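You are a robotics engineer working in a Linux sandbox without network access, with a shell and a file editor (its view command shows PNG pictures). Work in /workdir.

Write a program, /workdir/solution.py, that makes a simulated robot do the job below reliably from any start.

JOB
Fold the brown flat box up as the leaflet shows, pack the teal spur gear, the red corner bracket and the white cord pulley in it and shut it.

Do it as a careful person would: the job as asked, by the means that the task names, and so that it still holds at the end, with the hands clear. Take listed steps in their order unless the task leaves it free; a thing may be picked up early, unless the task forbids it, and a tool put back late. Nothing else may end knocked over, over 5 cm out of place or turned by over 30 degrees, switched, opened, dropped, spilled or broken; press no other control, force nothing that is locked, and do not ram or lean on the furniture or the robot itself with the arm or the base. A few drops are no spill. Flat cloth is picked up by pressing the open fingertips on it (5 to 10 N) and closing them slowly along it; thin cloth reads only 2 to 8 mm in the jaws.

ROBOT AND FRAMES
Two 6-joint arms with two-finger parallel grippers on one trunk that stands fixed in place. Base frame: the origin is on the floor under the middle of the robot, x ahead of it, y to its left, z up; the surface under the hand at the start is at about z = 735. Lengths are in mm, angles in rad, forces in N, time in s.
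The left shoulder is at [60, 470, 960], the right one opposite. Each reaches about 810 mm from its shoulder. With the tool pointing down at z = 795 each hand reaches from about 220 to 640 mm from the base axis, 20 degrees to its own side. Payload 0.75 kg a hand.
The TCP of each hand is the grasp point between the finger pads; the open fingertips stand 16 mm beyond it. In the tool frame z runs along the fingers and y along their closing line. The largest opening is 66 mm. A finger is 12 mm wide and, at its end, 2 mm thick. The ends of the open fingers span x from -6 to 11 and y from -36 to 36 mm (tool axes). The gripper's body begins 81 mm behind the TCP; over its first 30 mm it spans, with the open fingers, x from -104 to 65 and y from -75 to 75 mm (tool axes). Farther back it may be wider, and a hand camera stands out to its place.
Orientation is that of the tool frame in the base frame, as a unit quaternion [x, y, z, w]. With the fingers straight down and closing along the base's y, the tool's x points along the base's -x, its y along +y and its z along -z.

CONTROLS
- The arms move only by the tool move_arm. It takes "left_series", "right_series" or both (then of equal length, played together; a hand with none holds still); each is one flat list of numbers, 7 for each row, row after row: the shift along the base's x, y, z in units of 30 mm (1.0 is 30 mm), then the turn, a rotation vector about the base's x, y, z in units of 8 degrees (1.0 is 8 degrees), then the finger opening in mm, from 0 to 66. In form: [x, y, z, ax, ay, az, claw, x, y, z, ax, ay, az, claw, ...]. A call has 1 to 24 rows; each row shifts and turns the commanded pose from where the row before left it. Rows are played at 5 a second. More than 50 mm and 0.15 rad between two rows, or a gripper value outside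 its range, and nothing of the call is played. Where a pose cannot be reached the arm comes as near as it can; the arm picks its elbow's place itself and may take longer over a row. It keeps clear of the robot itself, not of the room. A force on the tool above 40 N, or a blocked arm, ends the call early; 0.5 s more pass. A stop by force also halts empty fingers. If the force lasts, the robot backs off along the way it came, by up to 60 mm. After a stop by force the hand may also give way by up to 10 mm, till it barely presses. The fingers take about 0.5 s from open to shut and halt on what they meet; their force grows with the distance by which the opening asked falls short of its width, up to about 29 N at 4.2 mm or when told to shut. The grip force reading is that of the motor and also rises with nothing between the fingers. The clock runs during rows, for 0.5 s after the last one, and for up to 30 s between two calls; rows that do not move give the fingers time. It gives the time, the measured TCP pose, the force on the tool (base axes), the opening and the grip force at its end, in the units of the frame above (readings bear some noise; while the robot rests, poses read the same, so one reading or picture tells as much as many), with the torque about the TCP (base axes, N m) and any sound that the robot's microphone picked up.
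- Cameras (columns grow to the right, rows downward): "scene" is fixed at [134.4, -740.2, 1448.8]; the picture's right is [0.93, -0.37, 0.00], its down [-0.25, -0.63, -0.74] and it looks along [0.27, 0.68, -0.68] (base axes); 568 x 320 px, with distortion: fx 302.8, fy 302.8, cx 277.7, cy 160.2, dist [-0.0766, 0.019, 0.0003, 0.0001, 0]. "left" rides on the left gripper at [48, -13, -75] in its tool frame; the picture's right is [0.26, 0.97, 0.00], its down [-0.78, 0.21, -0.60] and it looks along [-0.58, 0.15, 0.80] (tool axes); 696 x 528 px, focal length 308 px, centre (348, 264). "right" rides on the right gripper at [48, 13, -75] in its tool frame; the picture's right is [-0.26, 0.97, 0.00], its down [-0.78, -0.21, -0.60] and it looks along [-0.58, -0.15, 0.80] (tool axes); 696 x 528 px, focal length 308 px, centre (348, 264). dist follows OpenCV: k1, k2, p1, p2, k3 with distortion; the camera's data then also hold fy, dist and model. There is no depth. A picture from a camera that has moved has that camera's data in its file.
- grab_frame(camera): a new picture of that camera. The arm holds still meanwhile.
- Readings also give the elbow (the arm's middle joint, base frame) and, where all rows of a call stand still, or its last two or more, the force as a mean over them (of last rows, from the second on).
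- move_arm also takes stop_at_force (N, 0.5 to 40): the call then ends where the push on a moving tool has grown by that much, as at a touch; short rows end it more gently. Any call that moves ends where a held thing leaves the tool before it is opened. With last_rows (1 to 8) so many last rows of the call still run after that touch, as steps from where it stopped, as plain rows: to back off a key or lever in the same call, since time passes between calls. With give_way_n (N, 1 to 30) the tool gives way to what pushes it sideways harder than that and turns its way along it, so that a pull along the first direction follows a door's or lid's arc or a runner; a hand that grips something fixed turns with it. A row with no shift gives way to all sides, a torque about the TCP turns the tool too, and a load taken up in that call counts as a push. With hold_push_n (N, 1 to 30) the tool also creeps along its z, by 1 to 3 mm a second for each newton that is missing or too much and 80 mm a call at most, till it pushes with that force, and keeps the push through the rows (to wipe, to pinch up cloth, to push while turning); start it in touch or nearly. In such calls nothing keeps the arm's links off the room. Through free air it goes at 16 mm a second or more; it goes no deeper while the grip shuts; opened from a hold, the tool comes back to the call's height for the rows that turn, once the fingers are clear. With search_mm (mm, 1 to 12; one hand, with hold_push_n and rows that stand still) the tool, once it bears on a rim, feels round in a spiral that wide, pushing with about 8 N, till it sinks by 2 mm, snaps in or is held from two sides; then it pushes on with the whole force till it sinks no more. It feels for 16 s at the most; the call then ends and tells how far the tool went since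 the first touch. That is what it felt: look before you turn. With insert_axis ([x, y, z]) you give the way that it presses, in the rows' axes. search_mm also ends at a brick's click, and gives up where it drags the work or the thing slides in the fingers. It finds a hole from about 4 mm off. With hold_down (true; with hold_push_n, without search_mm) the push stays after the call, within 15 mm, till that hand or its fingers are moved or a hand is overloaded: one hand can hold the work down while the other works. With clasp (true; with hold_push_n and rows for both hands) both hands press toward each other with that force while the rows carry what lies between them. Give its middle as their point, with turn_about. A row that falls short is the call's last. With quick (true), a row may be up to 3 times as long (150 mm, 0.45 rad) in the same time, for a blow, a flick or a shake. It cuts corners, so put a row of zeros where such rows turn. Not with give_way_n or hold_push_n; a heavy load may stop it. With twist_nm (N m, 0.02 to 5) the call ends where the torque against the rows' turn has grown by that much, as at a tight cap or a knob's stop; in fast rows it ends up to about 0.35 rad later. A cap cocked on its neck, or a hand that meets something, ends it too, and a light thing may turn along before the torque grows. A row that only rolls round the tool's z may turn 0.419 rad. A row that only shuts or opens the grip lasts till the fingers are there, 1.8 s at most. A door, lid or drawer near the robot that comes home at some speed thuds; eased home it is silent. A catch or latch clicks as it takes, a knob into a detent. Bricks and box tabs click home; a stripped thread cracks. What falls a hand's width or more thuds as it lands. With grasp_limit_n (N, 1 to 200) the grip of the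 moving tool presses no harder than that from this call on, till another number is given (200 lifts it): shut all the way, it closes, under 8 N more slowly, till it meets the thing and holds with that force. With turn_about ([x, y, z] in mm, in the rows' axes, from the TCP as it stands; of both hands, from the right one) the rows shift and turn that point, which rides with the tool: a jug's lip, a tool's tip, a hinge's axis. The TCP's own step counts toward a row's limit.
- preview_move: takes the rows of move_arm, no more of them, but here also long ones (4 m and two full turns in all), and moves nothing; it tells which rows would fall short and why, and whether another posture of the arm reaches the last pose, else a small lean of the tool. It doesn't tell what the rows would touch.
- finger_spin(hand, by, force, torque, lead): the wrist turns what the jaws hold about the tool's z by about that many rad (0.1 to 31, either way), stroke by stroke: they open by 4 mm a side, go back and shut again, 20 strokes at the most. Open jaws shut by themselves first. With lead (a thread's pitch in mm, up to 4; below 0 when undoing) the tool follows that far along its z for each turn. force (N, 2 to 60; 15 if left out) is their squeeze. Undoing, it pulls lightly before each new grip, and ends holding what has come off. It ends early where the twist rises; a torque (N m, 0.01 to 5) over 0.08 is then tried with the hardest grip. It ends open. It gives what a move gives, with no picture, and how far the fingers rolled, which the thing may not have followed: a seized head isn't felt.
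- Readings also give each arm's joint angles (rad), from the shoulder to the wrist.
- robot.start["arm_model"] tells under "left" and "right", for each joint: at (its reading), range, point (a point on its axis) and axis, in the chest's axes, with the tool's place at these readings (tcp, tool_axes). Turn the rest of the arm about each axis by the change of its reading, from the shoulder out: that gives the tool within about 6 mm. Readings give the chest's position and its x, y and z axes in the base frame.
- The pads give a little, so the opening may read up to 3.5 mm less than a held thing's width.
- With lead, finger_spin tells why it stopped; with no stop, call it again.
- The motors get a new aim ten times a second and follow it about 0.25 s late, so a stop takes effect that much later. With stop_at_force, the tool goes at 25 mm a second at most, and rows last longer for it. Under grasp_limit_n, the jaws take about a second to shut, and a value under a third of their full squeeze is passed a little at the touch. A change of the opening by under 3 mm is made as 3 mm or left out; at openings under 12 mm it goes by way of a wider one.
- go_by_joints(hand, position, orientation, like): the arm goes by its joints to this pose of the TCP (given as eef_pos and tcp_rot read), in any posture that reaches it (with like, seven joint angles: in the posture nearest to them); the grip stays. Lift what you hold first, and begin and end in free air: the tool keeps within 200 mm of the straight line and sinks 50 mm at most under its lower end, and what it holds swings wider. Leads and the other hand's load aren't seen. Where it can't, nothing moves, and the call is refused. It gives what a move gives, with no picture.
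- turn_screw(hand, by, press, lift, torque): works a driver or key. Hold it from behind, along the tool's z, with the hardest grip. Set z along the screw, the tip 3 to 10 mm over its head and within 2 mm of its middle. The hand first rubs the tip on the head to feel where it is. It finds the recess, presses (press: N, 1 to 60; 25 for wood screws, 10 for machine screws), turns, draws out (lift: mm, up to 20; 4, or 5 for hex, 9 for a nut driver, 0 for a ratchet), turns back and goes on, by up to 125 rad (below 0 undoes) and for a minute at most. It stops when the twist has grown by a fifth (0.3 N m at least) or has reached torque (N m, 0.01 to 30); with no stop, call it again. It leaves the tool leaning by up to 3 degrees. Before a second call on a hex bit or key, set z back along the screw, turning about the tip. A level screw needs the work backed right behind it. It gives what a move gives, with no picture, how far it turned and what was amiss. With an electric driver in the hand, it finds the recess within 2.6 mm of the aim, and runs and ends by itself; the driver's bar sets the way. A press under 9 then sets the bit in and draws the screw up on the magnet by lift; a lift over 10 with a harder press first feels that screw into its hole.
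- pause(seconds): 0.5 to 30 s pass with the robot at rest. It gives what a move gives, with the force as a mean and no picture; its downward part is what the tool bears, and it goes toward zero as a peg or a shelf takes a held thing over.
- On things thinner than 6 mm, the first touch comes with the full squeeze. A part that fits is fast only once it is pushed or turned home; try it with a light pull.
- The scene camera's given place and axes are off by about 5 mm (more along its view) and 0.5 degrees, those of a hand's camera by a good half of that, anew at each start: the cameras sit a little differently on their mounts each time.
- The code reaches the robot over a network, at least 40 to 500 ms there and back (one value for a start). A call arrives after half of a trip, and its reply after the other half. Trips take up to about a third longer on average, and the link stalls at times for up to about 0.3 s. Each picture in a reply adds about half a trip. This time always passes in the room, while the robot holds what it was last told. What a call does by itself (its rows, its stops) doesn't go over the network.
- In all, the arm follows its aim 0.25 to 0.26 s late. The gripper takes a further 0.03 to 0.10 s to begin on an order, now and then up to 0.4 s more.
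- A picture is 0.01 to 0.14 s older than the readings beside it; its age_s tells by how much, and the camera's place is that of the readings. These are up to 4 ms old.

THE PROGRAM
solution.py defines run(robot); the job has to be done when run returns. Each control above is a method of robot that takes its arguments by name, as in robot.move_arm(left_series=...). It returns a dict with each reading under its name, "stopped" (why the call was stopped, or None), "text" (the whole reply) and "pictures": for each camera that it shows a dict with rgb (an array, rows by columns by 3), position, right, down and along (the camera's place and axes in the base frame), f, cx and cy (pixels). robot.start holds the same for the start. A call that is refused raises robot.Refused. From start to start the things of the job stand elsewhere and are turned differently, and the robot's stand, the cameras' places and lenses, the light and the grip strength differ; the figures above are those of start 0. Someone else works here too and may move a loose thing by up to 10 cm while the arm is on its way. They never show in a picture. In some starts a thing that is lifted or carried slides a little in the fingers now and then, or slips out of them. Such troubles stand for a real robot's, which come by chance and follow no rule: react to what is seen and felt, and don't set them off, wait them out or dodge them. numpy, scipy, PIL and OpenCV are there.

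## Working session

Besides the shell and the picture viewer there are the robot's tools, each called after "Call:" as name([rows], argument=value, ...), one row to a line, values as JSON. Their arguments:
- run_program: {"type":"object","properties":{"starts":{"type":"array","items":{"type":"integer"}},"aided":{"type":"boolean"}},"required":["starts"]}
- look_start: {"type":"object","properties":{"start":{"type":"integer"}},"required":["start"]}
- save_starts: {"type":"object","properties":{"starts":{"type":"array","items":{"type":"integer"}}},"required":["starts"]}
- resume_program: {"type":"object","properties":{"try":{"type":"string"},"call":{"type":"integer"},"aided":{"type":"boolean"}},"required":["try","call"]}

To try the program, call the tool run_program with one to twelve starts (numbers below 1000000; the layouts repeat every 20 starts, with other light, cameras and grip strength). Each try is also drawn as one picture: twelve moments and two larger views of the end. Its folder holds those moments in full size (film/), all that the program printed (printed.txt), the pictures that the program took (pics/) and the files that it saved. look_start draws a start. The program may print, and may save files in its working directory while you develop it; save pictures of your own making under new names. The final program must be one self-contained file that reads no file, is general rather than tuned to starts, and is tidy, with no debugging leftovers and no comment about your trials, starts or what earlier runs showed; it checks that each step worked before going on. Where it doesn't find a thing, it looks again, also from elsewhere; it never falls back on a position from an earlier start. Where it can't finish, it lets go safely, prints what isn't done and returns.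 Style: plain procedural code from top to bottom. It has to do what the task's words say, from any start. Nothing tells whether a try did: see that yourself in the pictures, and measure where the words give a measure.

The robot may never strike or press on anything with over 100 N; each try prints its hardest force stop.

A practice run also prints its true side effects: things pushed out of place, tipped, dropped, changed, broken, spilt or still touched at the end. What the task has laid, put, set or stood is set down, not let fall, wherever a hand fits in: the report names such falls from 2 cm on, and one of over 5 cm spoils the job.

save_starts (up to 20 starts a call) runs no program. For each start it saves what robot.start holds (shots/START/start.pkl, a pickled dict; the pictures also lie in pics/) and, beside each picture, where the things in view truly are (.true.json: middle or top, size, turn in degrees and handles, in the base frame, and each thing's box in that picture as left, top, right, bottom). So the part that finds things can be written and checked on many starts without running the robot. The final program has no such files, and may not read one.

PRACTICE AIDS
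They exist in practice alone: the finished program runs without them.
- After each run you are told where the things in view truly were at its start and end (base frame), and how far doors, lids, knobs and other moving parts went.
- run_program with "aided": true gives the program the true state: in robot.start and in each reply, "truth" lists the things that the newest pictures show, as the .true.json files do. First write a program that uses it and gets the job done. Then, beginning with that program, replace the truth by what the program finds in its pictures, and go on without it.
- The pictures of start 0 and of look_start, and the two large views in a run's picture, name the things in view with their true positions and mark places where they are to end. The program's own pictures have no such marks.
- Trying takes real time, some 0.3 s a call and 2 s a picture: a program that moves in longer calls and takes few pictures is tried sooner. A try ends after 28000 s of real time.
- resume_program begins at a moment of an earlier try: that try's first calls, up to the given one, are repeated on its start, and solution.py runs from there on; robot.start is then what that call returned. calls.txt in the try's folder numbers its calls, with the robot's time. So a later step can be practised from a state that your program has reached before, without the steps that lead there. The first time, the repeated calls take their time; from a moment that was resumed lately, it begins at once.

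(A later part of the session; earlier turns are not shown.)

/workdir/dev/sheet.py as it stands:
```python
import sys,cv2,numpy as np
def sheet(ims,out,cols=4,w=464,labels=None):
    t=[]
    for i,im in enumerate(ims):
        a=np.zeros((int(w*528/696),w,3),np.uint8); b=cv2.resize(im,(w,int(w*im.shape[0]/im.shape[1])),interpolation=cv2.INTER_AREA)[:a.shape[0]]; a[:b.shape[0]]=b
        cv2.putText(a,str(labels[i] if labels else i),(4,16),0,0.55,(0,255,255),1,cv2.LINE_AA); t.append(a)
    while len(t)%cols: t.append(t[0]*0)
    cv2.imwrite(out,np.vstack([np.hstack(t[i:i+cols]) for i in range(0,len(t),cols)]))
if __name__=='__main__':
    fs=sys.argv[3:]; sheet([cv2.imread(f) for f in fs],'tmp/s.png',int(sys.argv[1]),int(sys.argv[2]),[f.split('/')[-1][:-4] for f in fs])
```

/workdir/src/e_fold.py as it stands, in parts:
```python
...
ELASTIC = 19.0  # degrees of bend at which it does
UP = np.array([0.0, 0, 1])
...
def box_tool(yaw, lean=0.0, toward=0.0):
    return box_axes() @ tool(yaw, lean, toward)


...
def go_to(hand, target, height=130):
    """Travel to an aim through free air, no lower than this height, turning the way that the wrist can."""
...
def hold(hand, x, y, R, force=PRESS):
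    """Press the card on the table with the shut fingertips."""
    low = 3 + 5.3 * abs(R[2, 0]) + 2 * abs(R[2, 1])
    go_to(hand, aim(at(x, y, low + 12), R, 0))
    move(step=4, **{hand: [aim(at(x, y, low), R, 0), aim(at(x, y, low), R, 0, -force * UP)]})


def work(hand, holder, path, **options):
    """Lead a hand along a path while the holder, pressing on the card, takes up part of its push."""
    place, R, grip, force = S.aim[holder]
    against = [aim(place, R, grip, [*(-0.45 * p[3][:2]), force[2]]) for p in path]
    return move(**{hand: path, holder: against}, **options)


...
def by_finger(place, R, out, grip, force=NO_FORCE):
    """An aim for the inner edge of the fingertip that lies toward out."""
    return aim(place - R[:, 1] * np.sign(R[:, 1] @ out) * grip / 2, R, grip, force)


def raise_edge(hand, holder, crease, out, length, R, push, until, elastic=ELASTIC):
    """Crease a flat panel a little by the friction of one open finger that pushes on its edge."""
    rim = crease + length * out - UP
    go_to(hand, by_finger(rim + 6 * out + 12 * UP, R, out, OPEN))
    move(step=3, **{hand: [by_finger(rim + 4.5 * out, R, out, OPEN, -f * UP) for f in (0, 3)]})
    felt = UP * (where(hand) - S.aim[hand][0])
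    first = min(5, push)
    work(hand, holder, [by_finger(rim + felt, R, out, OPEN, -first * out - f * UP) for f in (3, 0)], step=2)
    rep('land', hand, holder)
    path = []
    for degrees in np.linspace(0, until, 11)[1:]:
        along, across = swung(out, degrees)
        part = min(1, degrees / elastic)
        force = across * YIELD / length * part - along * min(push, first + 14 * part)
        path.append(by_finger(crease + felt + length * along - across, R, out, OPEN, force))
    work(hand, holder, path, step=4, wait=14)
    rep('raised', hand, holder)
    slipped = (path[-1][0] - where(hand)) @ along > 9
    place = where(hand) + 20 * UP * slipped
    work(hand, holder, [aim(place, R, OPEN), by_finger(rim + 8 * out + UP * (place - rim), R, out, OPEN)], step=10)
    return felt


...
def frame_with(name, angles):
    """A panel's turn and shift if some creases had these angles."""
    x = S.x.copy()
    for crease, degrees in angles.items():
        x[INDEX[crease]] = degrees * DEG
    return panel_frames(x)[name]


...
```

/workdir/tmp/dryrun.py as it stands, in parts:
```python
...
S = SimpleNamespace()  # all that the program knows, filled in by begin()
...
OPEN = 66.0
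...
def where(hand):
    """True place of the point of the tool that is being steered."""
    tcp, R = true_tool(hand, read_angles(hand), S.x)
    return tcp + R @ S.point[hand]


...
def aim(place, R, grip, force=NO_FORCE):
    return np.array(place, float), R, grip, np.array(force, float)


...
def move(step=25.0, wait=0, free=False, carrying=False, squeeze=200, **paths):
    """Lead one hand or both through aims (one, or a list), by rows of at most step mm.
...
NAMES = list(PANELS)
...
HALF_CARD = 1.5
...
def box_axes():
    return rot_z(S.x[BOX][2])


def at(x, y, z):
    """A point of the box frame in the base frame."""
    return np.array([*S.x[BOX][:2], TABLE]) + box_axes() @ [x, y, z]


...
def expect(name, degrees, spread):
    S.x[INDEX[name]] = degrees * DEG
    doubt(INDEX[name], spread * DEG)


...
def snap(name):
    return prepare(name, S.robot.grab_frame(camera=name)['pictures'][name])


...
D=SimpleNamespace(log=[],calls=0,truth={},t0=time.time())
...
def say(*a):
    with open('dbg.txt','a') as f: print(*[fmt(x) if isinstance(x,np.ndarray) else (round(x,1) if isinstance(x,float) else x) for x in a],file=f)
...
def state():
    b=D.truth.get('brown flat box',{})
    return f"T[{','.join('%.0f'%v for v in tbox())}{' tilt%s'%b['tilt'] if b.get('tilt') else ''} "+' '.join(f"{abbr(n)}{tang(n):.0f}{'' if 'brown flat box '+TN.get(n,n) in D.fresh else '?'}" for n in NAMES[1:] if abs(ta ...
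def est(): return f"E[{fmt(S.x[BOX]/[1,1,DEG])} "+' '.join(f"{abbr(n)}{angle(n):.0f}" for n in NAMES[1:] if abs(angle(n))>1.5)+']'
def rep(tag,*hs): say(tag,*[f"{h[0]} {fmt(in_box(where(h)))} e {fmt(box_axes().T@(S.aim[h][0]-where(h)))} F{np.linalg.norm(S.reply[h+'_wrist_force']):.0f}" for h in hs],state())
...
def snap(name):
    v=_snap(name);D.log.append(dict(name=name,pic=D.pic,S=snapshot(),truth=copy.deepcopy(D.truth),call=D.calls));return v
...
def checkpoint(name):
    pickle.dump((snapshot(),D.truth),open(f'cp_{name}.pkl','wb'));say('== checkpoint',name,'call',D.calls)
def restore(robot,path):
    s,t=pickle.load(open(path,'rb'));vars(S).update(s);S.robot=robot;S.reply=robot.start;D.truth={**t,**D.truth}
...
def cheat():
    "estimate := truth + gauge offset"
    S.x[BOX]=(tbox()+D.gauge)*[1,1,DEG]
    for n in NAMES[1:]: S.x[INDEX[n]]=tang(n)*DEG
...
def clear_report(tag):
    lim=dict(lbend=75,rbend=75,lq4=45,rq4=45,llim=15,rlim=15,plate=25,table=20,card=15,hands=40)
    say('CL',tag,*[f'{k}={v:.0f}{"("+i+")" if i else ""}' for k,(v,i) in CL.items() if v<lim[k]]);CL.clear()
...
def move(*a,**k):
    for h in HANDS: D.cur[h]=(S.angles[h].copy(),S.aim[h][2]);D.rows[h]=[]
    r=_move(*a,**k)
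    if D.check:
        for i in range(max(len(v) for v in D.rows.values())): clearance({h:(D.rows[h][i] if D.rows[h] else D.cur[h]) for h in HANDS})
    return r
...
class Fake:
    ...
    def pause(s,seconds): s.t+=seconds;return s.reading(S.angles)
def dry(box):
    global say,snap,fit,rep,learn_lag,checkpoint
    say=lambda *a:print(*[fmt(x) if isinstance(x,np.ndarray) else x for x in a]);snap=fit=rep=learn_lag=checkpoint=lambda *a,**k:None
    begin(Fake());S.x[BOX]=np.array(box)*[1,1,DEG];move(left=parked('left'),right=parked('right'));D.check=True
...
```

```bash
cd /workdir && cat dev/hooks.py dev/dry.py dev/d5.py dev/x7.py dev/x5.py dev/x6.py mk.sh dry.sh dev/lay.py; python3 dev/lay.py
```

```text
# ---- development hooks
import pickle,time,os,copy
D=SimpleNamespace(log=[],calls=0,truth={},t0=time.time())
def fmt(v): return ','.join(f'{x:.1f}' for x in v)
def say(*a):
    with open('dbg.txt','a') as f: print(*[fmt(x) if isinstance(x,np.ndarray) else (round(x,1) if isinstance(x,float) else x) for x in a],file=f)
class Spy:
    def __init__(s,r): s.r=r;s.start=r.start;s.Refused=r.Refused;s.note(r.start)
    def note(s,r):
        D.fresh={t['name']:t for t in r.get('truth') or []};D.truth.update(D.fresh)
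    def __getattr__(s,n):
        def f(**k):
            r=getattr(s.r,n)(**k);D.calls+=1;s.note(r)
            extra=[l for l in r.get('text','').split('\n') if not l.startswith(('left_','right_','chest','time_s','right joints','left joints','stops so far'))]
            if n=='move_arm' and (extra or r['stopped']): say('  !',D.calls,r['stopped'],' '.join(extra)[:200])
            if n=='grab_frame': D.pic=r['pictures'][k['camera']]
            return r
        return f
TN={'far side':'left side','near side':'right side','far front ear':'left front ear','far back ear':'left back ear','near front ear':'right front ear','near back ear':'right back ear','far wing':'left lid wing','near wing':'right lid wing','flap':'lid flap'}
def tang(n):
    t=D.truth.get('brown flat box '+TN.get(n,n));return t['now'] if t else 0.
def abbr(n): return ''.join(w[0] for w in n.split()).upper() if n!='flap' else 'FL'
def tbox():
    b=D.truth.get('brown flat box');return np.array([*b['centre'][:2],(b['yaw']+360)%360-180]) if b else np.zeros(3)
def state():
    b=D.truth.get('brown flat box',{})
    return f"T[{','.join('%.0f'%v for v in tbox())}{' tilt%s'%b['tilt'] if b.get('tilt') else ''} "+' '.join(f"{abbr(n)}{tang(n):.0f}{'' if 'brown flat box '+TN.get(n,n) in D.fresh else '?'}" for n in NAMES[1:] if abs(tang(n))>1.5)+']'
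def est(): return f"E[{fmt(S.x[BOX]/[1,1,DEG])} "+' '.join(f"{abbr(n)}{angle(n):.0f}" for n in NAMES[1:] if abs(angle(n))>1.5)+']'
def rep(tag,*hs): say(tag,*[f"{h[0]} {fmt(in_box(where(h)))} e {fmt(box_axes().T@(S.aim[h][0]-where(h)))} F{np.linalg.norm(S.reply[h+'_wrist_force']):.0f}" for h in hs],state())
def snapshot(): return copy.deepcopy({k:v for k,v in vars(S).items() if k!='robot' and k!='reply'})|{'reply':{k:v for k,v in S.reply.items() if k not in('pictures','arm_model')}}
_snap=snap
def snap(name):
    v=_snap(name);D.log.append(dict(name=name,pic=D.pic,S=snapshot(),truth=copy.deepcopy(D.truth),call=D.calls));return v
_fit=fit
def fit(view):
    t=time.time();r=_fit(view)
    if D.verbose: say(f' fit#{len(D.log)-1}',view.name,'ok' if r else 'BAD',S.last[0].sum(),'/',S.last[1].sum(),est(),state())
    return r
D.verbose=True
def checkpoint(name):
    pickle.dump((snapshot(),D.truth),open(f'cp_{name}.pkl','wb'));say('== checkpoint',name,'call',D.calls)
def restore(robot,path):
    s,t=pickle.load(open(path,'rb'));vars(S).update(s);S.robot=robot;S.reply=robot.start;D.truth={**t,**D.truth}
def run(robot):
    try: main(Spy(robot))
    finally: pickle.dump(D.log,open('log.pkl','wb'));say('real',round(time.time()-D.t0),'calls',D.calls)
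def cheat():
    "estimate := truth + gauge offset"
    S.x[BOX]=(tbox()+D.gauge)*[1,1,DEG]
    for n in NAMES[1:]: S.x[INDEX[n]]=tang(n)*DEG
D.gauge=np.array([3.4,-5.3,0])
def peek(hand,x,y,turn=0,lean=20,toward=0,dist=250,z=25):
    t=at(x,y,z);r=heading(hand,t);go_to(hand,view_of(hand,t,tool(r+turn,lean,r+toward),dist));v=snap(hand);say('peek',len(D.log)-1,state());return v
_learn_lag=learn_lag
def learn_lag(h):
    A=lag_terms(h,S.angles[h],S.way[h]);miss=inverse(h,*S.command[h])-read_angles(h)-A@S.lag[h];d=jacobian(h,S.angles[h])@miss
    if np.linalg.norm(d[:3])>4.5: say('  lag miss',h,d[:3],d[3:]/DEG)
    _learn_lag(h)
_take_over=take_over
def take_over(h):
    _take_over(h);say('  take over',h,S.command[h][0]-read_pose(h)[0])
# clearance checks (used in real runs and in dry runs)
BODY={'rail':((-22,22),(-75,75),(-111,-81)),'motor':((-28,28),(-30,30),(-228,-111)),'d405':((-106,-22),(-23,23),(-135,-81)),'cam':((22,66),(-24,24),(-111,-70))}
def gboxes(grip):
    B=dict(BODY)
    for s in (1,-1):
        for i,(d0,d1) in enumerate(((0,24),(24,48),(48,72),(72,96))):
            d=(d0+d1)/2;ys=sorted((s*grip/2,s*(grip/2+2+.43*d)))
            B[f'f{i}{s}']=((max(-24,-1.9-.4*d),8.7+.2*d),tuple(ys),(15.3-d1,15.3-d0))
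    return B
_gc={}
def gpoints(grip):
    g=round(grip/4)*4
    if g not in _gc:
        P=[];N=[];B=gboxes(g)
        for n,b in B.items():
            ax=[np.linspace(lo,hi,int((hi-lo)/14)+2) for lo,hi in b]
            p=np.stack(np.meshgrid(*ax,indexing='ij'),-1).reshape(-1,3);a=np.array(b)
            p=p[((p==a[:,0])|(p==a[:,1])).sum(1)>=2];P.append(p);N+=[n]*len(p)
        _gc[g]=(np.vstack(P),np.array(N),np.array(list(B.values())),list(B))
    return _gc[g]
def boxdist(p,B):
    d=np.maximum(B[None,:,:,0]-p[:,None],p[:,None]-B[None,:,:,1]);return np.linalg.norm(np.maximum(d,0),axis=2)+np.minimum(d.max(2),0)
CL={}
def note(k,v,info=''):
    if k not in CL or v<CL[k][0]: CL[k]=(v,info)
def clearance(st):
    W={}
    for h,(q,grip) in st.items():
        tcp,R=true_tool(h,q,S.x);P,N,B,BN=gpoints(grip);pts=chain(h,q)[2]
        arm=pts[2]+np.linspace(0,1,12)[:,None]*(pts[3]-pts[2]);W[h]=(tcp,R,P@R.T+tcp,N,B,BN,arm)
        note(h[0]+'bend',(q[2]-.196)*100);note(h[0]+'q4',q[4]*100);note(h[0]+'lim',min((q-JOINT_MIN)[[0,1,3,5]].min(),(JOINT_MAX-q).min())*100)
        w=W[h][2];body=np.array([n[0]!='f' for n in N])
        d=boxdist(w,np.array([[[-500,176],[-600,600],[0,833]]]))[:,0];note('plate',d.min(),h[0]+N[d.argmin()])
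        z=w[body,2]-TABLE;note('table',z.min(),h[0]+N[body][z.argmin()])
        E=(placed(S.x,EDGE,EDGE_PANEL)-tcp)@R;d=boxdist(E,B[:4]);i,j=np.unravel_index(d.argmin(),d.shape);note('card',d[i,j],h[0]+BN[j]+'/'+abbr(NAMES[EDGE_PANEL[i]]))
    for a,b in (('left','right'),('right','left')):
        d=boxdist((W[a][2]-W[b][0])@W[b][1],W[b][4]);i,j=np.unravel_index(d.argmin(),d.shape);note('hands',d[i,j],f'{a[0]}{W[a][3][i]}/{W[b][5][j]}')
        d=boxdist((W[a][6]-W[b][0])@W[b][1],W[b][4])-35;note('hands',d.min(),a[0]+'arm')
def clear_report(tag):
    lim=dict(lbend=75,rbend=75,lq4=45,rq4=45,llim=15,rlim=15,plate=25,table=20,card=15,hands=40)
    say('CL',tag,*[f'{k}={v:.0f}{"("+i+")" if i else ""}' for k,(v,i) in CL.items() if v<lim[k]]);CL.clear()
D.rows={h:[] for h in HANDS};D.cur={}
_row_for=row_for
def row_for(hand,target):
    r=_row_for(hand,target);D.rows[hand].append((S.angles[hand].copy(),target[2]));return r
_move=move
def move(*a,**k):
    for h in HANDS: D.cur[h]=(S.angles[h].copy(),S.aim[h][2]);D.rows[h]=[]
    r=_move(*a,**k)
    if D.check:
        for i in range(max(len(v) for v in D.rows.values())): clearance({h:(D.rows[h][i] if D.rows[h] else D.cur[h]) for h in HANDS})
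    return r
D.check=False
class Fake:
    Refused=Exception
    def __init__(s): s.t=0;s.start=s.reading({'left':np.array([.469,.155,1.665,0,1.342,.466]),'right':np.array([.469,.155,1.665,0,1.342,.466])})
    def reading(s,q):
        r={'stopped':None,'time_s':s.t,'text':''}
        for h in HANDS:
            tcp,R=chain(h,q[h])[:2];r[h+'_eef_pos']=tcp;r[h+'_tcp_rot']=Rotation.from_matrix(R).as_quat();r[h+'_opening']=S.aim[h][2] if hasattr(S,'aim') else 66
            r[h+'_grip_force']=0;r[h+'_wrist_force']=r[h+'_ft_torque']=np.zeros(3)
        return r
    def move_arm(s,grasp_limit_n=0,**k): s.t+=.8+len(next(iter(k.values())))/35;return s.reading(S.angles)
    def pause(s,seconds): s.t+=seconds;return s.reading(S.angles)
def dry(box):
    global say,snap,fit,rep,learn_lag,checkpoint
    say=lambda *a:print(*[fmt(x) if isinstance(x,np.ndarray) else x for x in a]);snap=fit=rep=learn_lag=checkpoint=lambda *a,**k:None
    begin(Fake());S.x[BOX]=np.array(box)*[1,1,DEG];move(left=parked('left'),right=parked('right'));D.check=True
def margin(st,fingers=()):
    "worst normalised margin of a static two-hand pose; st: hand->(tip,R,grip)"
    CL.clear();clearance({h:(joints_at(h,p,R),g) for h,(p,R,g) in st.items()})
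    for h in fingers:
        p,R,g=st[h];B=gpoints(g)[2];E=(placed(S.x,EDGE,EDGE_PANEL)-(p-R@TIP))@R;k=[i for i,n in enumerate(gpoints(g)[3]) if n[0]=='f' and n[1]!='0'];note('fing',boxdist(E,B[k]).min())
    lim=dict(lbend=65,rbend=65,lq4=35,rq4=35,llim=0,rlim=0,plate=5,table=0,card=0,hands=5,fing=-8)
    return min(v-lim[k] for k,(v,i) in CL.items()),{k:(round(v),i) for k,(v,i) in CL.items() if v-lim[k]<30}
import sys,itertools
dry((385,60,float(sys.argv[1])))
for n in NAMES:
    if 'side' in n or 'ear' in n.split()[-1] or n in('front wall','wall top','inner wall'): expect(n,90,1)
def keyposes(name,lift,push,length,yaw):
    c,out=swing(name,lift);R=box_tool(yaw,5,np.arctan2(*-np.array(PANELS[name][1])[1::-1])/DEG)
    P=[by_finger(c+length*out,R,out,OPEN)];c=swing(name,push)[0]
    P+=[pushing(c,out,length,R,60,0)]+[pushing(c,out,length,box_tool(yaw),a,0) for a in (120,170)]
    return [p[:3] for p in P]
for name,lift,push,length,yaws,spots in (('far wing',-208,-262,46,(90,-90),[(-45,-190),(-20,-190),(0,-190)]),('near wing',-208,-262,46,(90,-90),[(45,-190),(20,-190),(0,-190)]),('flap',0,0,43.7,(0,180),[(0,-190),(0,-175)])):
  res=[]
  for wy in yaws:
    K=keyposes(name,lift,push,length,wy)
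    for (hx,hy),yaw,lean,tw in itertools.product(spots,(-135,-90,-45,0,45,90),(28,36),(-120,-90,-60)):
        H=(at(hx,hy,5),box_tool(yaw,lean,tw),0)
        if joints_at('left',*H[:2])[2]<0.85: continue
        m=min((margin({'left':H,'right':k}) for k in K),key=lambda m:m[0])
        res.append((round(m[0]),wy,hx,hy,yaw,lean,tw,m[1]))
  print(name)
  for r in sorted(res,key=lambda r:-r[0])[:6]: print(r)
def main(robot):
    restore(robot,'/workdir/runs/027_start12/cp_ears.pkl');D.check=True
    roll_front_wall();snap('scene');say(est(),state());peek('left',0,60);withdraw('left');cheat()
    checkpoint('wall')
def main(robot):
    restore(robot,'/workdir/runs/020_start12/cp_cal.pkl');D.check=True
    fold_side('far side');snap('scene');say(state());clear_report('');cheat()
    checkpoint('far')
    fold_side('near side');snap('scene');say(state());clear_report('');cheat()
    checkpoint('near')
def main(robot):
    restore(robot,'/workdir/runs/026_start12/cp_near.pkl');D.check=True
    peek('right',0,0);withdraw('right');peek('left',0,0);withdraw('left')
    slide(np.array([352,-15,0.]),{'left':(0,165),'right':(0,-200)});withdraw('left');withdraw('right')
    snap('scene');say(est(),state());cheat()
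    peek('right',0,-60);withdraw('right');peek('left',0,60);withdraw('left')
    checkpoint('slid')
    fold_ears(1);snap('scene');say(est(),state());peek('left',0,60);withdraw('left');cheat()
    fold_ears(-1);snap('scene');say(est(),state());peek('right',0,-60);withdraw('right');cheat()
    checkpoint('ears')
#!/bin/bash
# usage: mk.sh experiment.py [out] -> solution.py with hooks
cd /workdir; cat src/[a-y]_*.py dev/hooks.py dev/dry.py $1 > ${2:-solution.py}; python3 -m py_compile ${2:-solution.py}
#!/bin/bash
cd /workdir; ./mk.sh $1 tmp/dryrun.py && shift && python3 tmp/dryrun.py "$@"
import json,glob,numpy as np
for n in range(20):
    T={}
    for f in glob.glob(f'shots/{n}/pics/*.true.json'):
        d=json.load(open(f))
        for t in (d if isinstance(d,list) else d.get('things',d)): T[t['name']]=t
    b=T['brown flat box'];c=np.array(b['centre'][:2]);yaw=(b['yaw']+360)%360-180;a=np.radians(yaw);R=np.array([[np.cos(a),-np.sin(a)],[np.sin(a),np.cos(a)]])
    s=f"{n:2d} box {c[0]:.0f},{c[1]:.0f},{yaw:.0f} "
    for k in ('teal spur gear','red corner bracket','white cord pulley'):
        if k in T:
            p=np.array(T[k]['centre'][:2]);q=R.T@(p-c);s+=f"| {k.split()[-1][:4]} {p[0]:.0f},{p[1]:.0f} ({q[0]:.0f},{q[1]:.0f}) "
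    for k in T:
        if not k.startswith(('brown','teal','red c','white c')): s+=f"| {k[:12]} {T[k]['centre'][0]:.0f},{T[k]['centre'][1]:.0f},{T[k].get('yaw',0):.0f}"
    print(s)
 0 box 399,-103,2 | gear 566,233 (179,330) | brac 398,203 (10,306) | pull 473,208 (85,308) 
 1 box 395,-16,-27 | gear 349,333 (-199,290) | brac 526,231 (5,280) | pull 376,248 (-137,227) 
 2 box 450,-174,-3 | gear 376,187 (-93,357) | brac 464,91 (0,265) | pull 568,148 (101,328) 
 3 box 394,-111,18 | gear 310,184 (11,307) | brac 501,269 (219,328) | pull 514,100 (179,164) 
 4 box 474,-172,-20 | gear 355,204 (-240,313) | brac 306,21 (-224,124) | pull 537,82 (-28,260) 
 5 box 438,-76,-1 | gear 458,176 (16,252) | pull 593,210 (150,289) 
 6 box 468,-201,-1 | gear 446,144 (-28,345) | brac 332,23 (-140,222) | pull 577,158 (103,361) 
 7 box 448,-131,-3 | gear 629,121 (168,261) | brac 435,132 (-27,262) | pull 323,256 (-145,380) 
 8 box 497,-9,6 | gear 295,-21 (-202,9) | brac 291,161 (-187,191) | pull 663,177 (185,168) 
 9 box 346,-61,-5 | gear 264,234 (-107,287) | brac 381,215 (11,278) | pull 456,172 (89,242) 
10 box 340,-31,12 | gear 476,249 (191,246) | brac 373,292 (99,309) | pull 249,208 (-39,253) 
11 box 416,-62,-32 | gear 484,189 (-75,249) | brac 310,229 (-244,191) | pull 400,186 (-145,202) 
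12 box 406,-68,-13 | gear 505,209 (34,292) | brac 608,279 (119,384) | pull 377,234 (-96,288) 
13 box 414,-66,-36 | gear 417,180 (-142,201) | brac 404,273 (-207,268) | pull 273,159 (-246,99) 
14 box 342,-94,1 | gear 551,82 (212,172) | brac 461,141 (123,233) | pull 349,231 (13,325) 
15 box 463,-79,10 | gear 342,183 (-74,279) | brac 540,184 (121,246) | pull 416,157 (-5,241) 
16 box 454,-75,8 | gear 466,289 (63,359) | brac 612,173 (191,224) | pull 297,248 (-111,342) 
17 box 413,-158,-29 | gear 469,140 (-95,288) | brac 257,184 (-302,223) | pull 305,79 (-209,155) 
18 box 432,-192,-28 | gear 441,99 (-129,261) | brac 297,-15 (-202,93) | pull 309,160 (-274,253) 
19 box 406,-127,-1 | gear 422,232 (10,359) | brac 352,127 (-58,253) | pull 448,118 (38,246) 
```

View /workdir/start0/pics/000_scene.png

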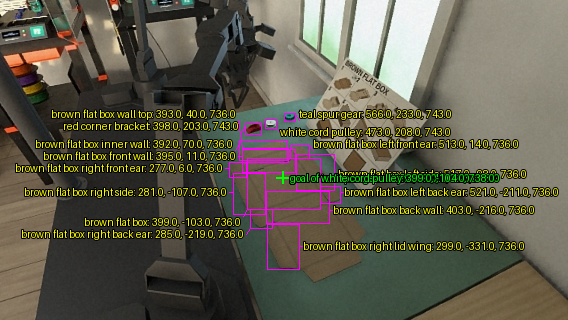

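```bash
cd /workdir && ls runs/035_start12 runs/035_start12/film; tail -30 runs/035_start12/dbg.txt; tail -5 runs/035_start12/calls.txt; nproc; free -g
```

```text
runs/035_start12:
calls.txt
cp_shut.pkl
cp_wall.pkl
dbg.txt
film
film.png
log.pkl
pics
printed.txt
solution.py

runs/035_start12/film:
00_396s.png
01_396s.png
02_419s.png
03_419s.png
04_443s.png
05_443s.png
06_468s.png
07_468s.png
08_481s.png
09_481s.png
10_489s.png
11_489s.png
land l 1.8,165.6,3.6 e -1.8,-1.0,0.1 F13 r 1.8,-43.2,4.7 e -1.8,-0.8,-0.7 F32 T[362,-13,-2 FS86 NS85 FFE87 FBE87 NFE87 NBE87]
raised l 2.0,155.4,37.0 e -2.0,-0.1,-1.9 F14 r 1.9,-43.3,4.6 e -1.9,-0.7,-0.6 F33 T[362,-13,-2 FS86 NS85 FFE87 FBE87 NFE87 NBE87 WT19 IW19]
lifted l 0.6,170.8,40.1 e -0.6,1.8,-0.2 F11 T[362,-13,-2 FS86 NS85 FFE87 FBE87 NFE87 NBE87 WT5 IW5]
((0, 45), 0.0) l 48.3,191.2,28.9 e -3.3,-6.5,-2.6 F14 r 2.5,-43.0,4.8 e -2.5,-1.0,-0.8 F33 T[363,-12,-2 FS86 NS85 FFE87 FBE87 NFE87 NBE87 WT20 IW20]
((45, 45), 0.0) l 48.0,129.6,85.6 e -3.0,-0.3,-2.6 F11 r 2.5,-42.8,4.9 e -2.5,-1.2,-0.9 F30 T[363,-12,-2 FS86 NS85 FFE87 FBE87 NFE87 NBE87 FW40 WT33 IW23]
((90, 45), 0.0) l 44.7,56.8,88.0 e 0.3,3.1,0.2 F11 r 2.5,-42.8,4.9 e -2.5,-1.2,-0.9 F30 T[363,-12,-2 FS86 NS85 FFE91 FBE87 NFE92 NBE87 FW90 WT29 IW19]
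((90, 80), 62.0) l 41.2,67.9,53.0 e 3.8,6.5,1.4 F9 r 2.6,-42.7,4.9 e -2.6,-1.3,-0.9 F30 T[363,-12,-2 FS86 NS85 FFE93 FBE87 NFE95 NBE87 FW91 WT57 IW24]
((90, 155), 29.6) l 45.1,74.8,8.8 e -0.1,-1.5,4.8 F8 r 2.7,-42.8,4.9 e -2.7,-1.2,-0.9 F31 T[363,-12,-2 FS88 NS88 FFE92 FBE87 NFE92 NBE87 FW90 WT79 IW79]
('shut', 8.4, 23.8) l 45.4,85.0,7.5 e -0.4,-2.0,1.5 F15 T[363,-12,-2 FS88 NS88 FFE90 FBE87 NFE90 NBE87 FW90 WT70 IW110]
('eased', 14.6, 1.1) l 45.8,81.8,9.0 e -0.8,-0.8,-0.0 F9 T[363,-12,-2 FS88 NS88 FFE90 FBE87 NFE90 NBE87 FW90 WT68 IW106]
('light', 8.6, 11.5) l 45.8,83.3,9.0 e -0.8,-0.3,-0.0 F4 T[363,-12,-2 FS88 NS88 FFE90 FBE87 NFE90 NBE87 FW90 WT70 IW110]
== checkpoint shut call 17
  lag miss right 0.5,3.7,5.3 0.6,-0.6,0.1
('press', 0, 8.6, 11.7) l 46.6,85.2,10.1 e -1.6,-2.2,-1.1 F1 r -61.7,76.6,57.2 e -0.3,1.4,-0.2 F12 T[364,-10,-2 FS88 NS88 FFE90 FBE87 NFE90 NBE87 FW90 WT70 IW110]
('press', 4, 8.6, 11.5) l 46.9,85.5,10.1 e -1.9,-2.5,-1.1 F1 r -61.2,77.0,57.1 e -0.8,1.0,-0.1 F14 T[364,-10,-2 FS88 NS88 FFE90 FBE87 NFE90 NBE87 FW90 WT70 IW110]
('press', 8, 8.6, 12.1) l 47.0,85.7,10.1 e -2.0,-2.7,-1.1 F1 r -61.1,77.5,56.9 e -0.9,0.5,0.1 F17 T[364,-10,-2 tilt1 FS88 NS88 FFE90 FBE87 NFE90 NBE87 FW90 WT70 IW110]
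('press', 12, 8.6, 12.2) l 46.8,85.9,9.9 e -1.8,-2.9,-0.9 F0 r -61.0,77.8,56.7 e -1.0,0.2,0.3 F21 T[364,-9,-2 tilt1 FS88 NS88 FFE90 FBE87 NFE90 NBE87 FW90 WT72 IW108]
('press', 16, 8.6, 12.2) l 46.8,86.0,9.8 e -1.8,-3.0,-0.8 F1 r -60.9,77.7,56.4 e -1.1,0.3,0.6 F22 T[364,-9,-2 tilt1 FS88 NS88 FFE90 FBE87 NFE90 NBE87 FW90 WT74 IW106]
  ! 26 None heard: click, click
('press', 20, 8.6, 11.9) l 46.7,86.1,9.7 e -1.7,-3.1,-0.7 F1 r -60.9,77.5,55.5 e -1.1,0.5,1.5 F26 T[364,-9,-2 FS89 NS89 FFE90 FBE87 NFE90 NBE87 FW90 WT80 IW100]
['stopped', 'text', 'time_s', 'left_eef_pos', 'left_tcp_rot', 'left_wrist_force', 'left_mean force', 'left_ft_torque', 'left_opening', 'left_grip_force', 'left_joint angles', 'left_elbow', 'right_eef_pos', 'right_tcp_rot', 'right_wrist_force', 'right_mean force', 'right_ft_torque', 'right_opening', 'right_grip_force', 'right_joint angles', 'right_elbow', "right joints allow a turn about the tool's z of", 'chest position', 'chest axes', 'heard', 'truth', 'pictures'] click, click
open l 47.3,81.3,10.0 e -2.3,-0.4,-1.0 F12 r -60.8,78.7,55.6 e -1.2,-0.7,1.4 F8 T[364,-8,-2 FS89 NS89 FFE90 FBE87 NFE90 NBE87 FW90 WT80 IW99]
gone l -107.1,323.3,226.0 e 0.3,0.4,-1.0 F7 r -60.6,78.8,55.6 e -1.4,-0.8,1.4 F8 T[364,-8,-2 FS89 NS89 FFE90 FBE87 NFE90 NBE87 FW90 WT80 IW99]
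open l -107.7,323.8,225.6 e 0.8,-0.1,-0.6 F5 r -84.7,-295.1,225.3 e -0.5,-0.8,-0.3 F8 T[364,-8,-2 FS89? NS89? FFE90? FBE87 NFE90 NBE87 FW90 WT80 IW99]
CL front wall hands=3(rrail/cam)
E[365.5,-17.3,-2.0 FS86 NS85 FFE87 FBE87 NFE87 NBE87 FW90 WT90 IW90] T[364,-8,-2 FS89? NS89? FFE90? FBE87 NFE90 NBE87 FW90 WT80 IW99]
peek 1 T[364,-8,-2 FS89 NS89 FFE90 FBE87 NFE90? NBE87 FW90 WT80 IW99]
== checkpoint wall call 40
real 83 calls 40
221 481.4 s grab_frame
222 484.5 s move_arm
223 484.6 s grab_frame
224 485.5 s move_arm
225 488.6 s move_arm
2
               total        used        free      shared  buff/cache   available
Mem:               3           0           3           0           0           3
Swap:              0           0           0
```

```bash
cd /workdir && ls tmp | head -50; ls start0/pics
```

```text
P10.pkl
__pycache__
a.png
cal10.pkl
dryrun.py
f1.py
f10.py
f11.py
f12.py
f13.py
f2.py
f3.py
f4.py
f5.py
f6.py
f7.py
f8.py
f9.py
fit10.pkl
geo.py
lay.py
outline.pkl
pl.py
r0.png
s.png
s1.py
s2.py
s3.py
s4.py
s5.py
s6.py
scenes0.png
scenes1.png
000_left.json
000_left.png
000_right.json
000_right.png
000_scene.json
000_scene.png
```

View /workdir/runs/035_start12/film.png

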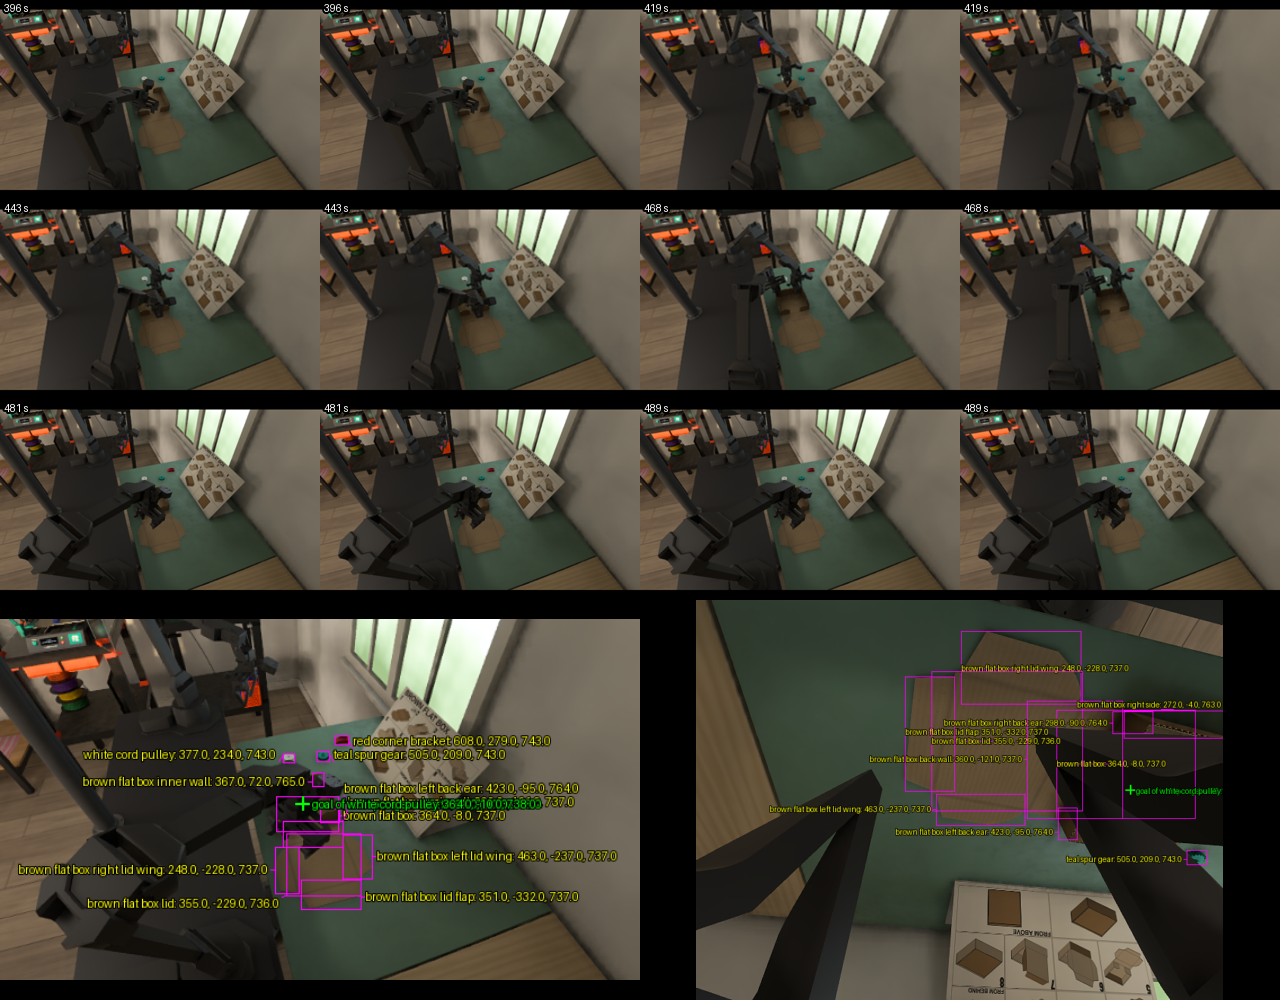

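```bash
cd /workdir
python3 - <<'E'
import re
s=open('src/e_fold.py').read()
old=s[s.index('def raise_edge('):s.index("    path = []\n    for degrees in np.linspace(0, until, 11)")]
new='''def touch_edge(hand, holder, edge, out, R, push):
    """Land one open finger on the mat beside a flat panel and push on its edge.  Gives the mat's felt height."""
    rim = edge - UP
    go_to(hand, by_finger(rim + 6 * out + 12 * UP, R, out, OPEN))
    move(step=3, **{hand: [by_finger(rim + 4.5 * out, R, out, OPEN, -f * UP) for f in (0, 3)]})
    felt = UP * (where(hand) - S.aim[hand][0])
    work(hand, holder, [by_finger(rim + felt, R, out, OPEN, -push * out - f * UP) for f in (3, 0)], step=2)
    rep('land', hand, holder)
    return felt


def raise_edge(hand, holder, crease, out, length, R, push, until, elastic=ELASTIC):
    """Crease a flat panel a little by the friction of one open finger that pushes on its edge."""
    rim, first = crease + length * out - UP, 5
    felt = touch_edge(hand, holder, crease + length * out, out, R, first)
'''
s=s.replace(old,new)
open('src/e_fold.py','w').write(s)
E
cat > src/g_lid.py <<'E'


def lid_frame(wall, lid, flap=0.0, name='lid'):
    return frame_with(name, {'back wall': wall, 'lid': lid, 'flap': flap})


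def lifting(wall, lid, felt):
    """The right hand's aim with back wall and lid raised so far: its lower finger starts on the flap's
    edge and, as the hand tilts, comes to lie behind the flap."""
    turn, shift = lid_frame(wall, lid, 0.2 * lid, 'flap')
    along, across, slope = -turn[:, 1], turn[:, 2], wall + 1.2 * lid
    R = box_tool(0, np.interp(slope, (5, 30, 45, 90), (5, 45, 45, 0)), 90)
    depth = np.interp(slope, (15, 45), (0, 20))
    place = turn @ [0, -347, -1] + shift + felt + depth * (R[:, 2] if slope < 90 else -along)
    force = across * min(1, wall / ELASTIC) - along * np.interp(slope, (15, 35), (4, 0))
    return by_finger(place, R, -box_axes()[:, 1], OPEN, force)


def raise_lid():
    hold('left', 0, 10, box_tool(0, 20, -90), 15)
    felt = touch_edge('right', 'left', at(0, -347, HALF_CARD), -box_axes()[:, 1], box_tool(0, 5, 90), 4)
    for part in ((1, 2, 3, 4, 6, 8), (10, 12, 14, 16), (19, 22, 25, 28), range(32, 60, 4), range(60, 90, 5)):
        work('right', 'left', [lifting(w, min(15, 0.8 * w), felt) for w in part], step=12)
        rep(('lid', part[-1]), 'right', 'left')
    work('right', 'left', [lifting(90, 25, felt)], step=12)
    S.reply = S.robot.pause(seconds=6)
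    rep('up', 'right', 'left')
    work('right', 'left', [lifting(w, (w - 45) / 2, felt) for w in range(85, 39, -5)])
    place, R = S.aim['right'][:2]
    move(right=aim(place - 45 * R[:, 2], R, OPEN))
    expect('back wall', 48, 5)
    expect('lid', 8, 5)
    rep('rest', 'right', 'left')
    clear_report('raise lid')
E
cat > dev/d6.py <<'E'
dry((364,-8,-2))
for n in NAMES:
    if 'side' in n or 'ear' in n.split()[-1] or n in('front wall','wall top','inner wall'): expect(n,90,1)
raise_lid()
E
./dry.sh dev/d6.py
cat > dev/x8.py <<'E'
def main(robot):
    restore(robot,'/workdir/runs/035_start12/cp_wall.pkl');D.check=True
    raise_lid();snap('scene');say(est(),state());cheat()
    checkpoint('lid')
E
./mk.sh dev/x8.py
```

```text
CL raise lid rbend=-0 hands=-5(larm)
```

```bash
cd /workdir && python3 - <<'E'
s=open('src/g_lid.py').read()
s=s.replace("np.interp(slope, (5, 30, 45, 90), (5, 45, 45, 0))","np.interp(slope, (5, 30), (5, 45))").replace("if slope < 90 else","if slope < 45 else")
open('src/g_lid.py','w').write(s)
E
./dry.sh dev/d6.py; ./mk.sh dev/x8.py
```

```text
CL raise lid hands=37(lmotor/f01)
```

Call:
resume_program(try="runs/035_start12", call=225, aided=true)

```text
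start 12: the program ran to its end; ended at 529 s after 15 calls; force stops 0; side effects: order box is still touched; picture: runs/036_start12/film.png
truly, at the start (base frame, mm): brown flat box middle [406.0, -68.0, 736.0], turned 167.0 degrees; teal spur gear middle [505.0, 209.0, 743.0], turned -57.0 degrees; brown flat box inside top [405.0, -69.0, 738.0], turned 167.0 degrees; red corner bracket middle [608.0, 279.0, 743.0], turned 165.0 degrees; white cord pulley middle [377.0, 234.0, 743.0], turned 77.0 degrees; brown flat box right side middle [291.0, -41.0, 736.0], turned to 0.0 degrees (shut 90.0, open 0.0); brown flat box right front ear middle [316.0, 68.0, 736.0], turned to -0.0 degrees (shut 90.0, open 0.0); brown flat box front wall middle [431.0, 43.0, 736.0], turned to -0.0 degrees (shut 90.0, open 0.0); brown flat box right back ear middle [265.0, -151.0, 736.0], turned to 0.0 degrees (shut 90.0, open 0.0); brown flat box wall top middle [438.0, 72.0, 736.0], turned to -0.0 degrees (shut 90.0, open 0.0); brown flat box back wall middle [380.0, -178.0, 736.0], turned to -0.0 degrees (shut 90.0, open 0.0); brown flat box inner wall middle [444.0, 100.0, 736.0], turned to -0.0 degrees (shut 90.0, open 0.0); brown flat box left side middle [521.0, -94.0, 736.0], turned to 0.0 degrees (shut 90.0, open 0.0); brown flat box left front ear middle [546.0, 15.0, 736.0], turned to -0.0 degrees (shut 90.0, open 0.0); brown flat box left back ear middle [496.0, -204.0, 736.0], turned to 0.0 degrees (shut 90.0, open 0.0); brown flat box right lid wing middle [250.0, -263.0, 736.0], turned to 0.0 degrees (shut 90.0, open 0.0)
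truly, at the end (base frame, mm): brown flat box middle [366.0, -9.0, 736.0], turned 178.0 degrees; teal spur gear middle [505.0, 209.0, 743.0], turned -57.0 degrees; brown flat box inside top [366.0, -11.0, 738.0], turned 178.0 degrees; red corner bracket middle [608.0, 279.0, 743.0], turned 165.0 degrees; white cord pulley middle [377.0, 234.0, 743.0], turned 77.0 degrees; brown flat box inner wall middle [369.0, 71.0, 765.0], turned to 99.4 degrees (shut 90.0, open 0.0); brown flat box front wall middle [369.0, 78.0, 763.0], turned to 89.6 degrees (shut 90.0, open 0.0); brown flat box wall top middle [369.0, 74.0, 790.0], turned to 79.7 degrees (shut 90.0, open 0.0); brown flat box left front ear middle [431.0, 72.0, 764.0], turned to 89.6 degrees (shut 90.0, open 0.0); brown flat box right front ear middle [306.0, 76.0, 764.0], turned to 89.6 degrees (shut 90.0, open 0.0); brown flat box left side middle [458.0, -12.0, 763.0], turned to 88.7 degrees (shut 90.0, open 0.0); brown flat box right side middle [274.0, -7.0, 763.0], turned to 88.7 degrees (shut 90.0, open 0.0); brown flat box left back ear middle [427.0, -96.0, 764.0], turned to 86.8 degrees (shut 90.0, open 0.0); brown flat box right back ear middle [301.0, -92.0, 764.0], turned to 87.3 degrees (shut 90.0, open 0.0); brown flat box back wall middle [363.0, -122.0, 736.0], turned to -0.0 degrees (shut 90.0, open 0.0); brown flat box lid flap middle [357.0, -328.0, 780.0], turned to 1.1 degrees (shut 90.0, open 0.0)
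truly, parts that move: brown flat box right side turns from 90 (shut) to 0 (open) degrees: 0 at the start, 0 to 88.7 on the way, 88.7 at the end; brown flat box right front ear turns from 90 (shut) to 0 (open) degrees: -0 at the start, -0 to 94.7 on the way, 89.6 at the end; brown flat box front wall turns from 90 (shut) to 0 (open) degrees: -0 at the start, -0 to 90.6 on the way, 89.6 at the end; brown flat box right back ear turns from 90 (shut) to 0 (open) degrees: 0 at the start, 0 to 87.3 on the way, 87.3 at the end; brown flat box wall top turns from 90 (shut) to 0 (open) degrees: -0 at the start, -0.1 to 80.3 on the way, 79.7 at the end; brown flat box back wall turns from 90 (shut) to 0 (open) degrees: -0 at the start, -1.1 to 0.1 on the way, -0 at the end; brown flat box inner wall turns from 90 (shut) to 0 (open) degrees: -0 at the start, -0 to 110.4 on the way, 99.4 at the end; brown flat box left side turns from 90 (shut) to 0 (open) degrees: 0 at the start, 0 to 88.7 on the way, 88.7 at the end
```

```bash
cd /workdir && cat $(ls -d runs/* | tail -1)/dbg.txt
```

```text
land r -0.5,-316.1,4.9 e 0.5,2.0,-0.3 F14 l -0.7,9.5,3.7 e 0.7,0.5,0.0 F26 T[365,-9,-2 FS89 NS89 FFE90 FBE87 NFE90 NBE87 FW90 WT80 IW99]
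('lid', 8) r -0.1,-310.9,72.0 e 0.1,1.6,1.6 F8 l -0.7,9.6,3.8 e 0.7,0.4,-0.1 F26 T[365,-9,-2 FS89 NS89 FFE90 FBE87 NFE90 NBE87 FW90 WT80 IW99 L9]
('lid', 16) r 3.5,-294.6,133.4 e -3.5,6.7,0.2 F8 l -0.2,9.9,3.7 e 0.2,0.1,0.0 F24 T[366,-9,-2 FS89 NS89 FFE90 FBE87 NFE90 NBE87 FW90 WT80 IW99 L9? FL5]
('lid', 28) r 4.9,-252.7,183.3 e -4.9,5.7,-4.4 F12 l 0.2,10.0,3.7 e -0.2,0.0,0.0 F24 T[366,-9,-2 FS89 NS89 FFE90 FBE87 NFE90 NBE87 FW90 WT80 IW99 L9? FL6]
('lid', 56) r 0.2,-151.1,248.2 e -0.2,-2.6,-0.9 F8 l 0.1,9.9,3.8 e -0.1,0.1,-0.1 F23 T[366,-9,-2 FS89 NS89 FFE90 FBE87 NFE90 NBE87 FW90 WT80 IW99 L14 FL6?]
('lid', 85) r 0.1,-33.2,262.8 e -0.1,-1.9,0.7 F8 l 0.1,9.8,3.8 e -0.1,0.2,-0.1 F24 T[366,-9,-2 FS89 NS89 FFE90 FBE87 NFE90 NBE87 FW90 WT80 IW99 L14 FL6?]
up r -0.6,19.4,247.2 e 0.6,-2.5,1.4 F7 l 0.1,9.7,3.8 e -0.1,0.3,-0.1 F23 T[366,-9,-2 FS89 NS89 FFE90 FBE87 NFE90 NBE87 FW90 WT80 IW99 L14 FL6?]
rest r 0.8,-290.0,207.0 e -0.8,-0.7,-0.2 F5 l 0.1,9.7,3.8 e -0.1,0.3,-0.1 F23 T[366,-9,-2 FS89 NS89 FFE90 FBE87 NFE90 NBE87 FW90 WT80 IW99 L14?]
CL raise lid hands=38(rf01/motor)
E[367.4,-13.3,-2.0 FS89 NS89 FFE90 FBE87 NFE90 NBE87 FW90 WT80 IW99 BW48 L8] T[366,-9,-2 FS89 NS89 FFE90 FBE87 NFE90 NBE87 FW90 WT80 IW99 L14?]
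== checkpoint lid call 15
real 138 calls 15
```

```bash
cd /workdir && python3 dev/sheet.py 3 568 $(ls runs/036_start12/film/*.png | sed -n '3,12p'); python3 - <<'E'
import pickle
L=pickle.load(open('/workdir/runs/036_start12/log.pkl','rb'))
for k,v in L[-1]['truth'].items(): print(k,{a:b for a,b in v.items() if a in('now','centre','yaw','tilt')})
E
```

```text
brown flat box {'centre': [366.0, -9.0, 736.0], 'yaw': 178.0, 'tilt': 0}
teal spur gear {'centre': [505.0, 209.0, 743.0], 'yaw': -57.0, 'tilt': 0}
brown flat box inside {'yaw': 178.0}
red corner bracket {'centre': [608.0, 279.0, 743.0], 'yaw': 165.0, 'tilt': 0}
white cord pulley {'centre': [377.0, 234.0, 743.0], 'yaw': 77.0, 'tilt': 0}
brown flat box right side {'centre': [274.0, -7.0, 763.0], 'now': 88.7}
brown flat box right front ear {'centre': [306.0, 76.0, 764.0], 'now': 89.6}
brown flat box front wall {'centre': [369.0, 78.0, 763.0], 'now': 89.6}
brown flat box right back ear {'centre': [301.0, -92.0, 764.0], 'now': 87.3}
brown flat box wall top {'centre': [369.0, 74.0, 790.0], 'now': 79.7}
brown flat box back wall {'centre': [363.0, -122.0, 736.0], 'now': -0.0}
brown flat box inner wall {'centre': [369.0, 71.0, 765.0], 'now': 99.4}
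brown flat box left side {'centre': [458.0, -12.0, 763.0], 'now': 88.7}
brown flat box left front ear {'centre': [431.0, 72.0, 764.0], 'now': 89.6}
brown flat box left back ear {'centre': [427.0, -96.0, 764.0], 'now': 86.8}
brown flat box right lid wing {'centre': [248.0, -228.0, 737.0], 'now': 0.1}
brown flat box lid {'centre': [360.0, -228.0, 756.0], 'now': 13.5}
brown flat box lid flap {'centre': [357.0, -328.0, 780.0], 'now': 1.1}
brown flat box left lid wing {'centre': [463.0, -237.0, 737.0], 'now': 0.1}
```

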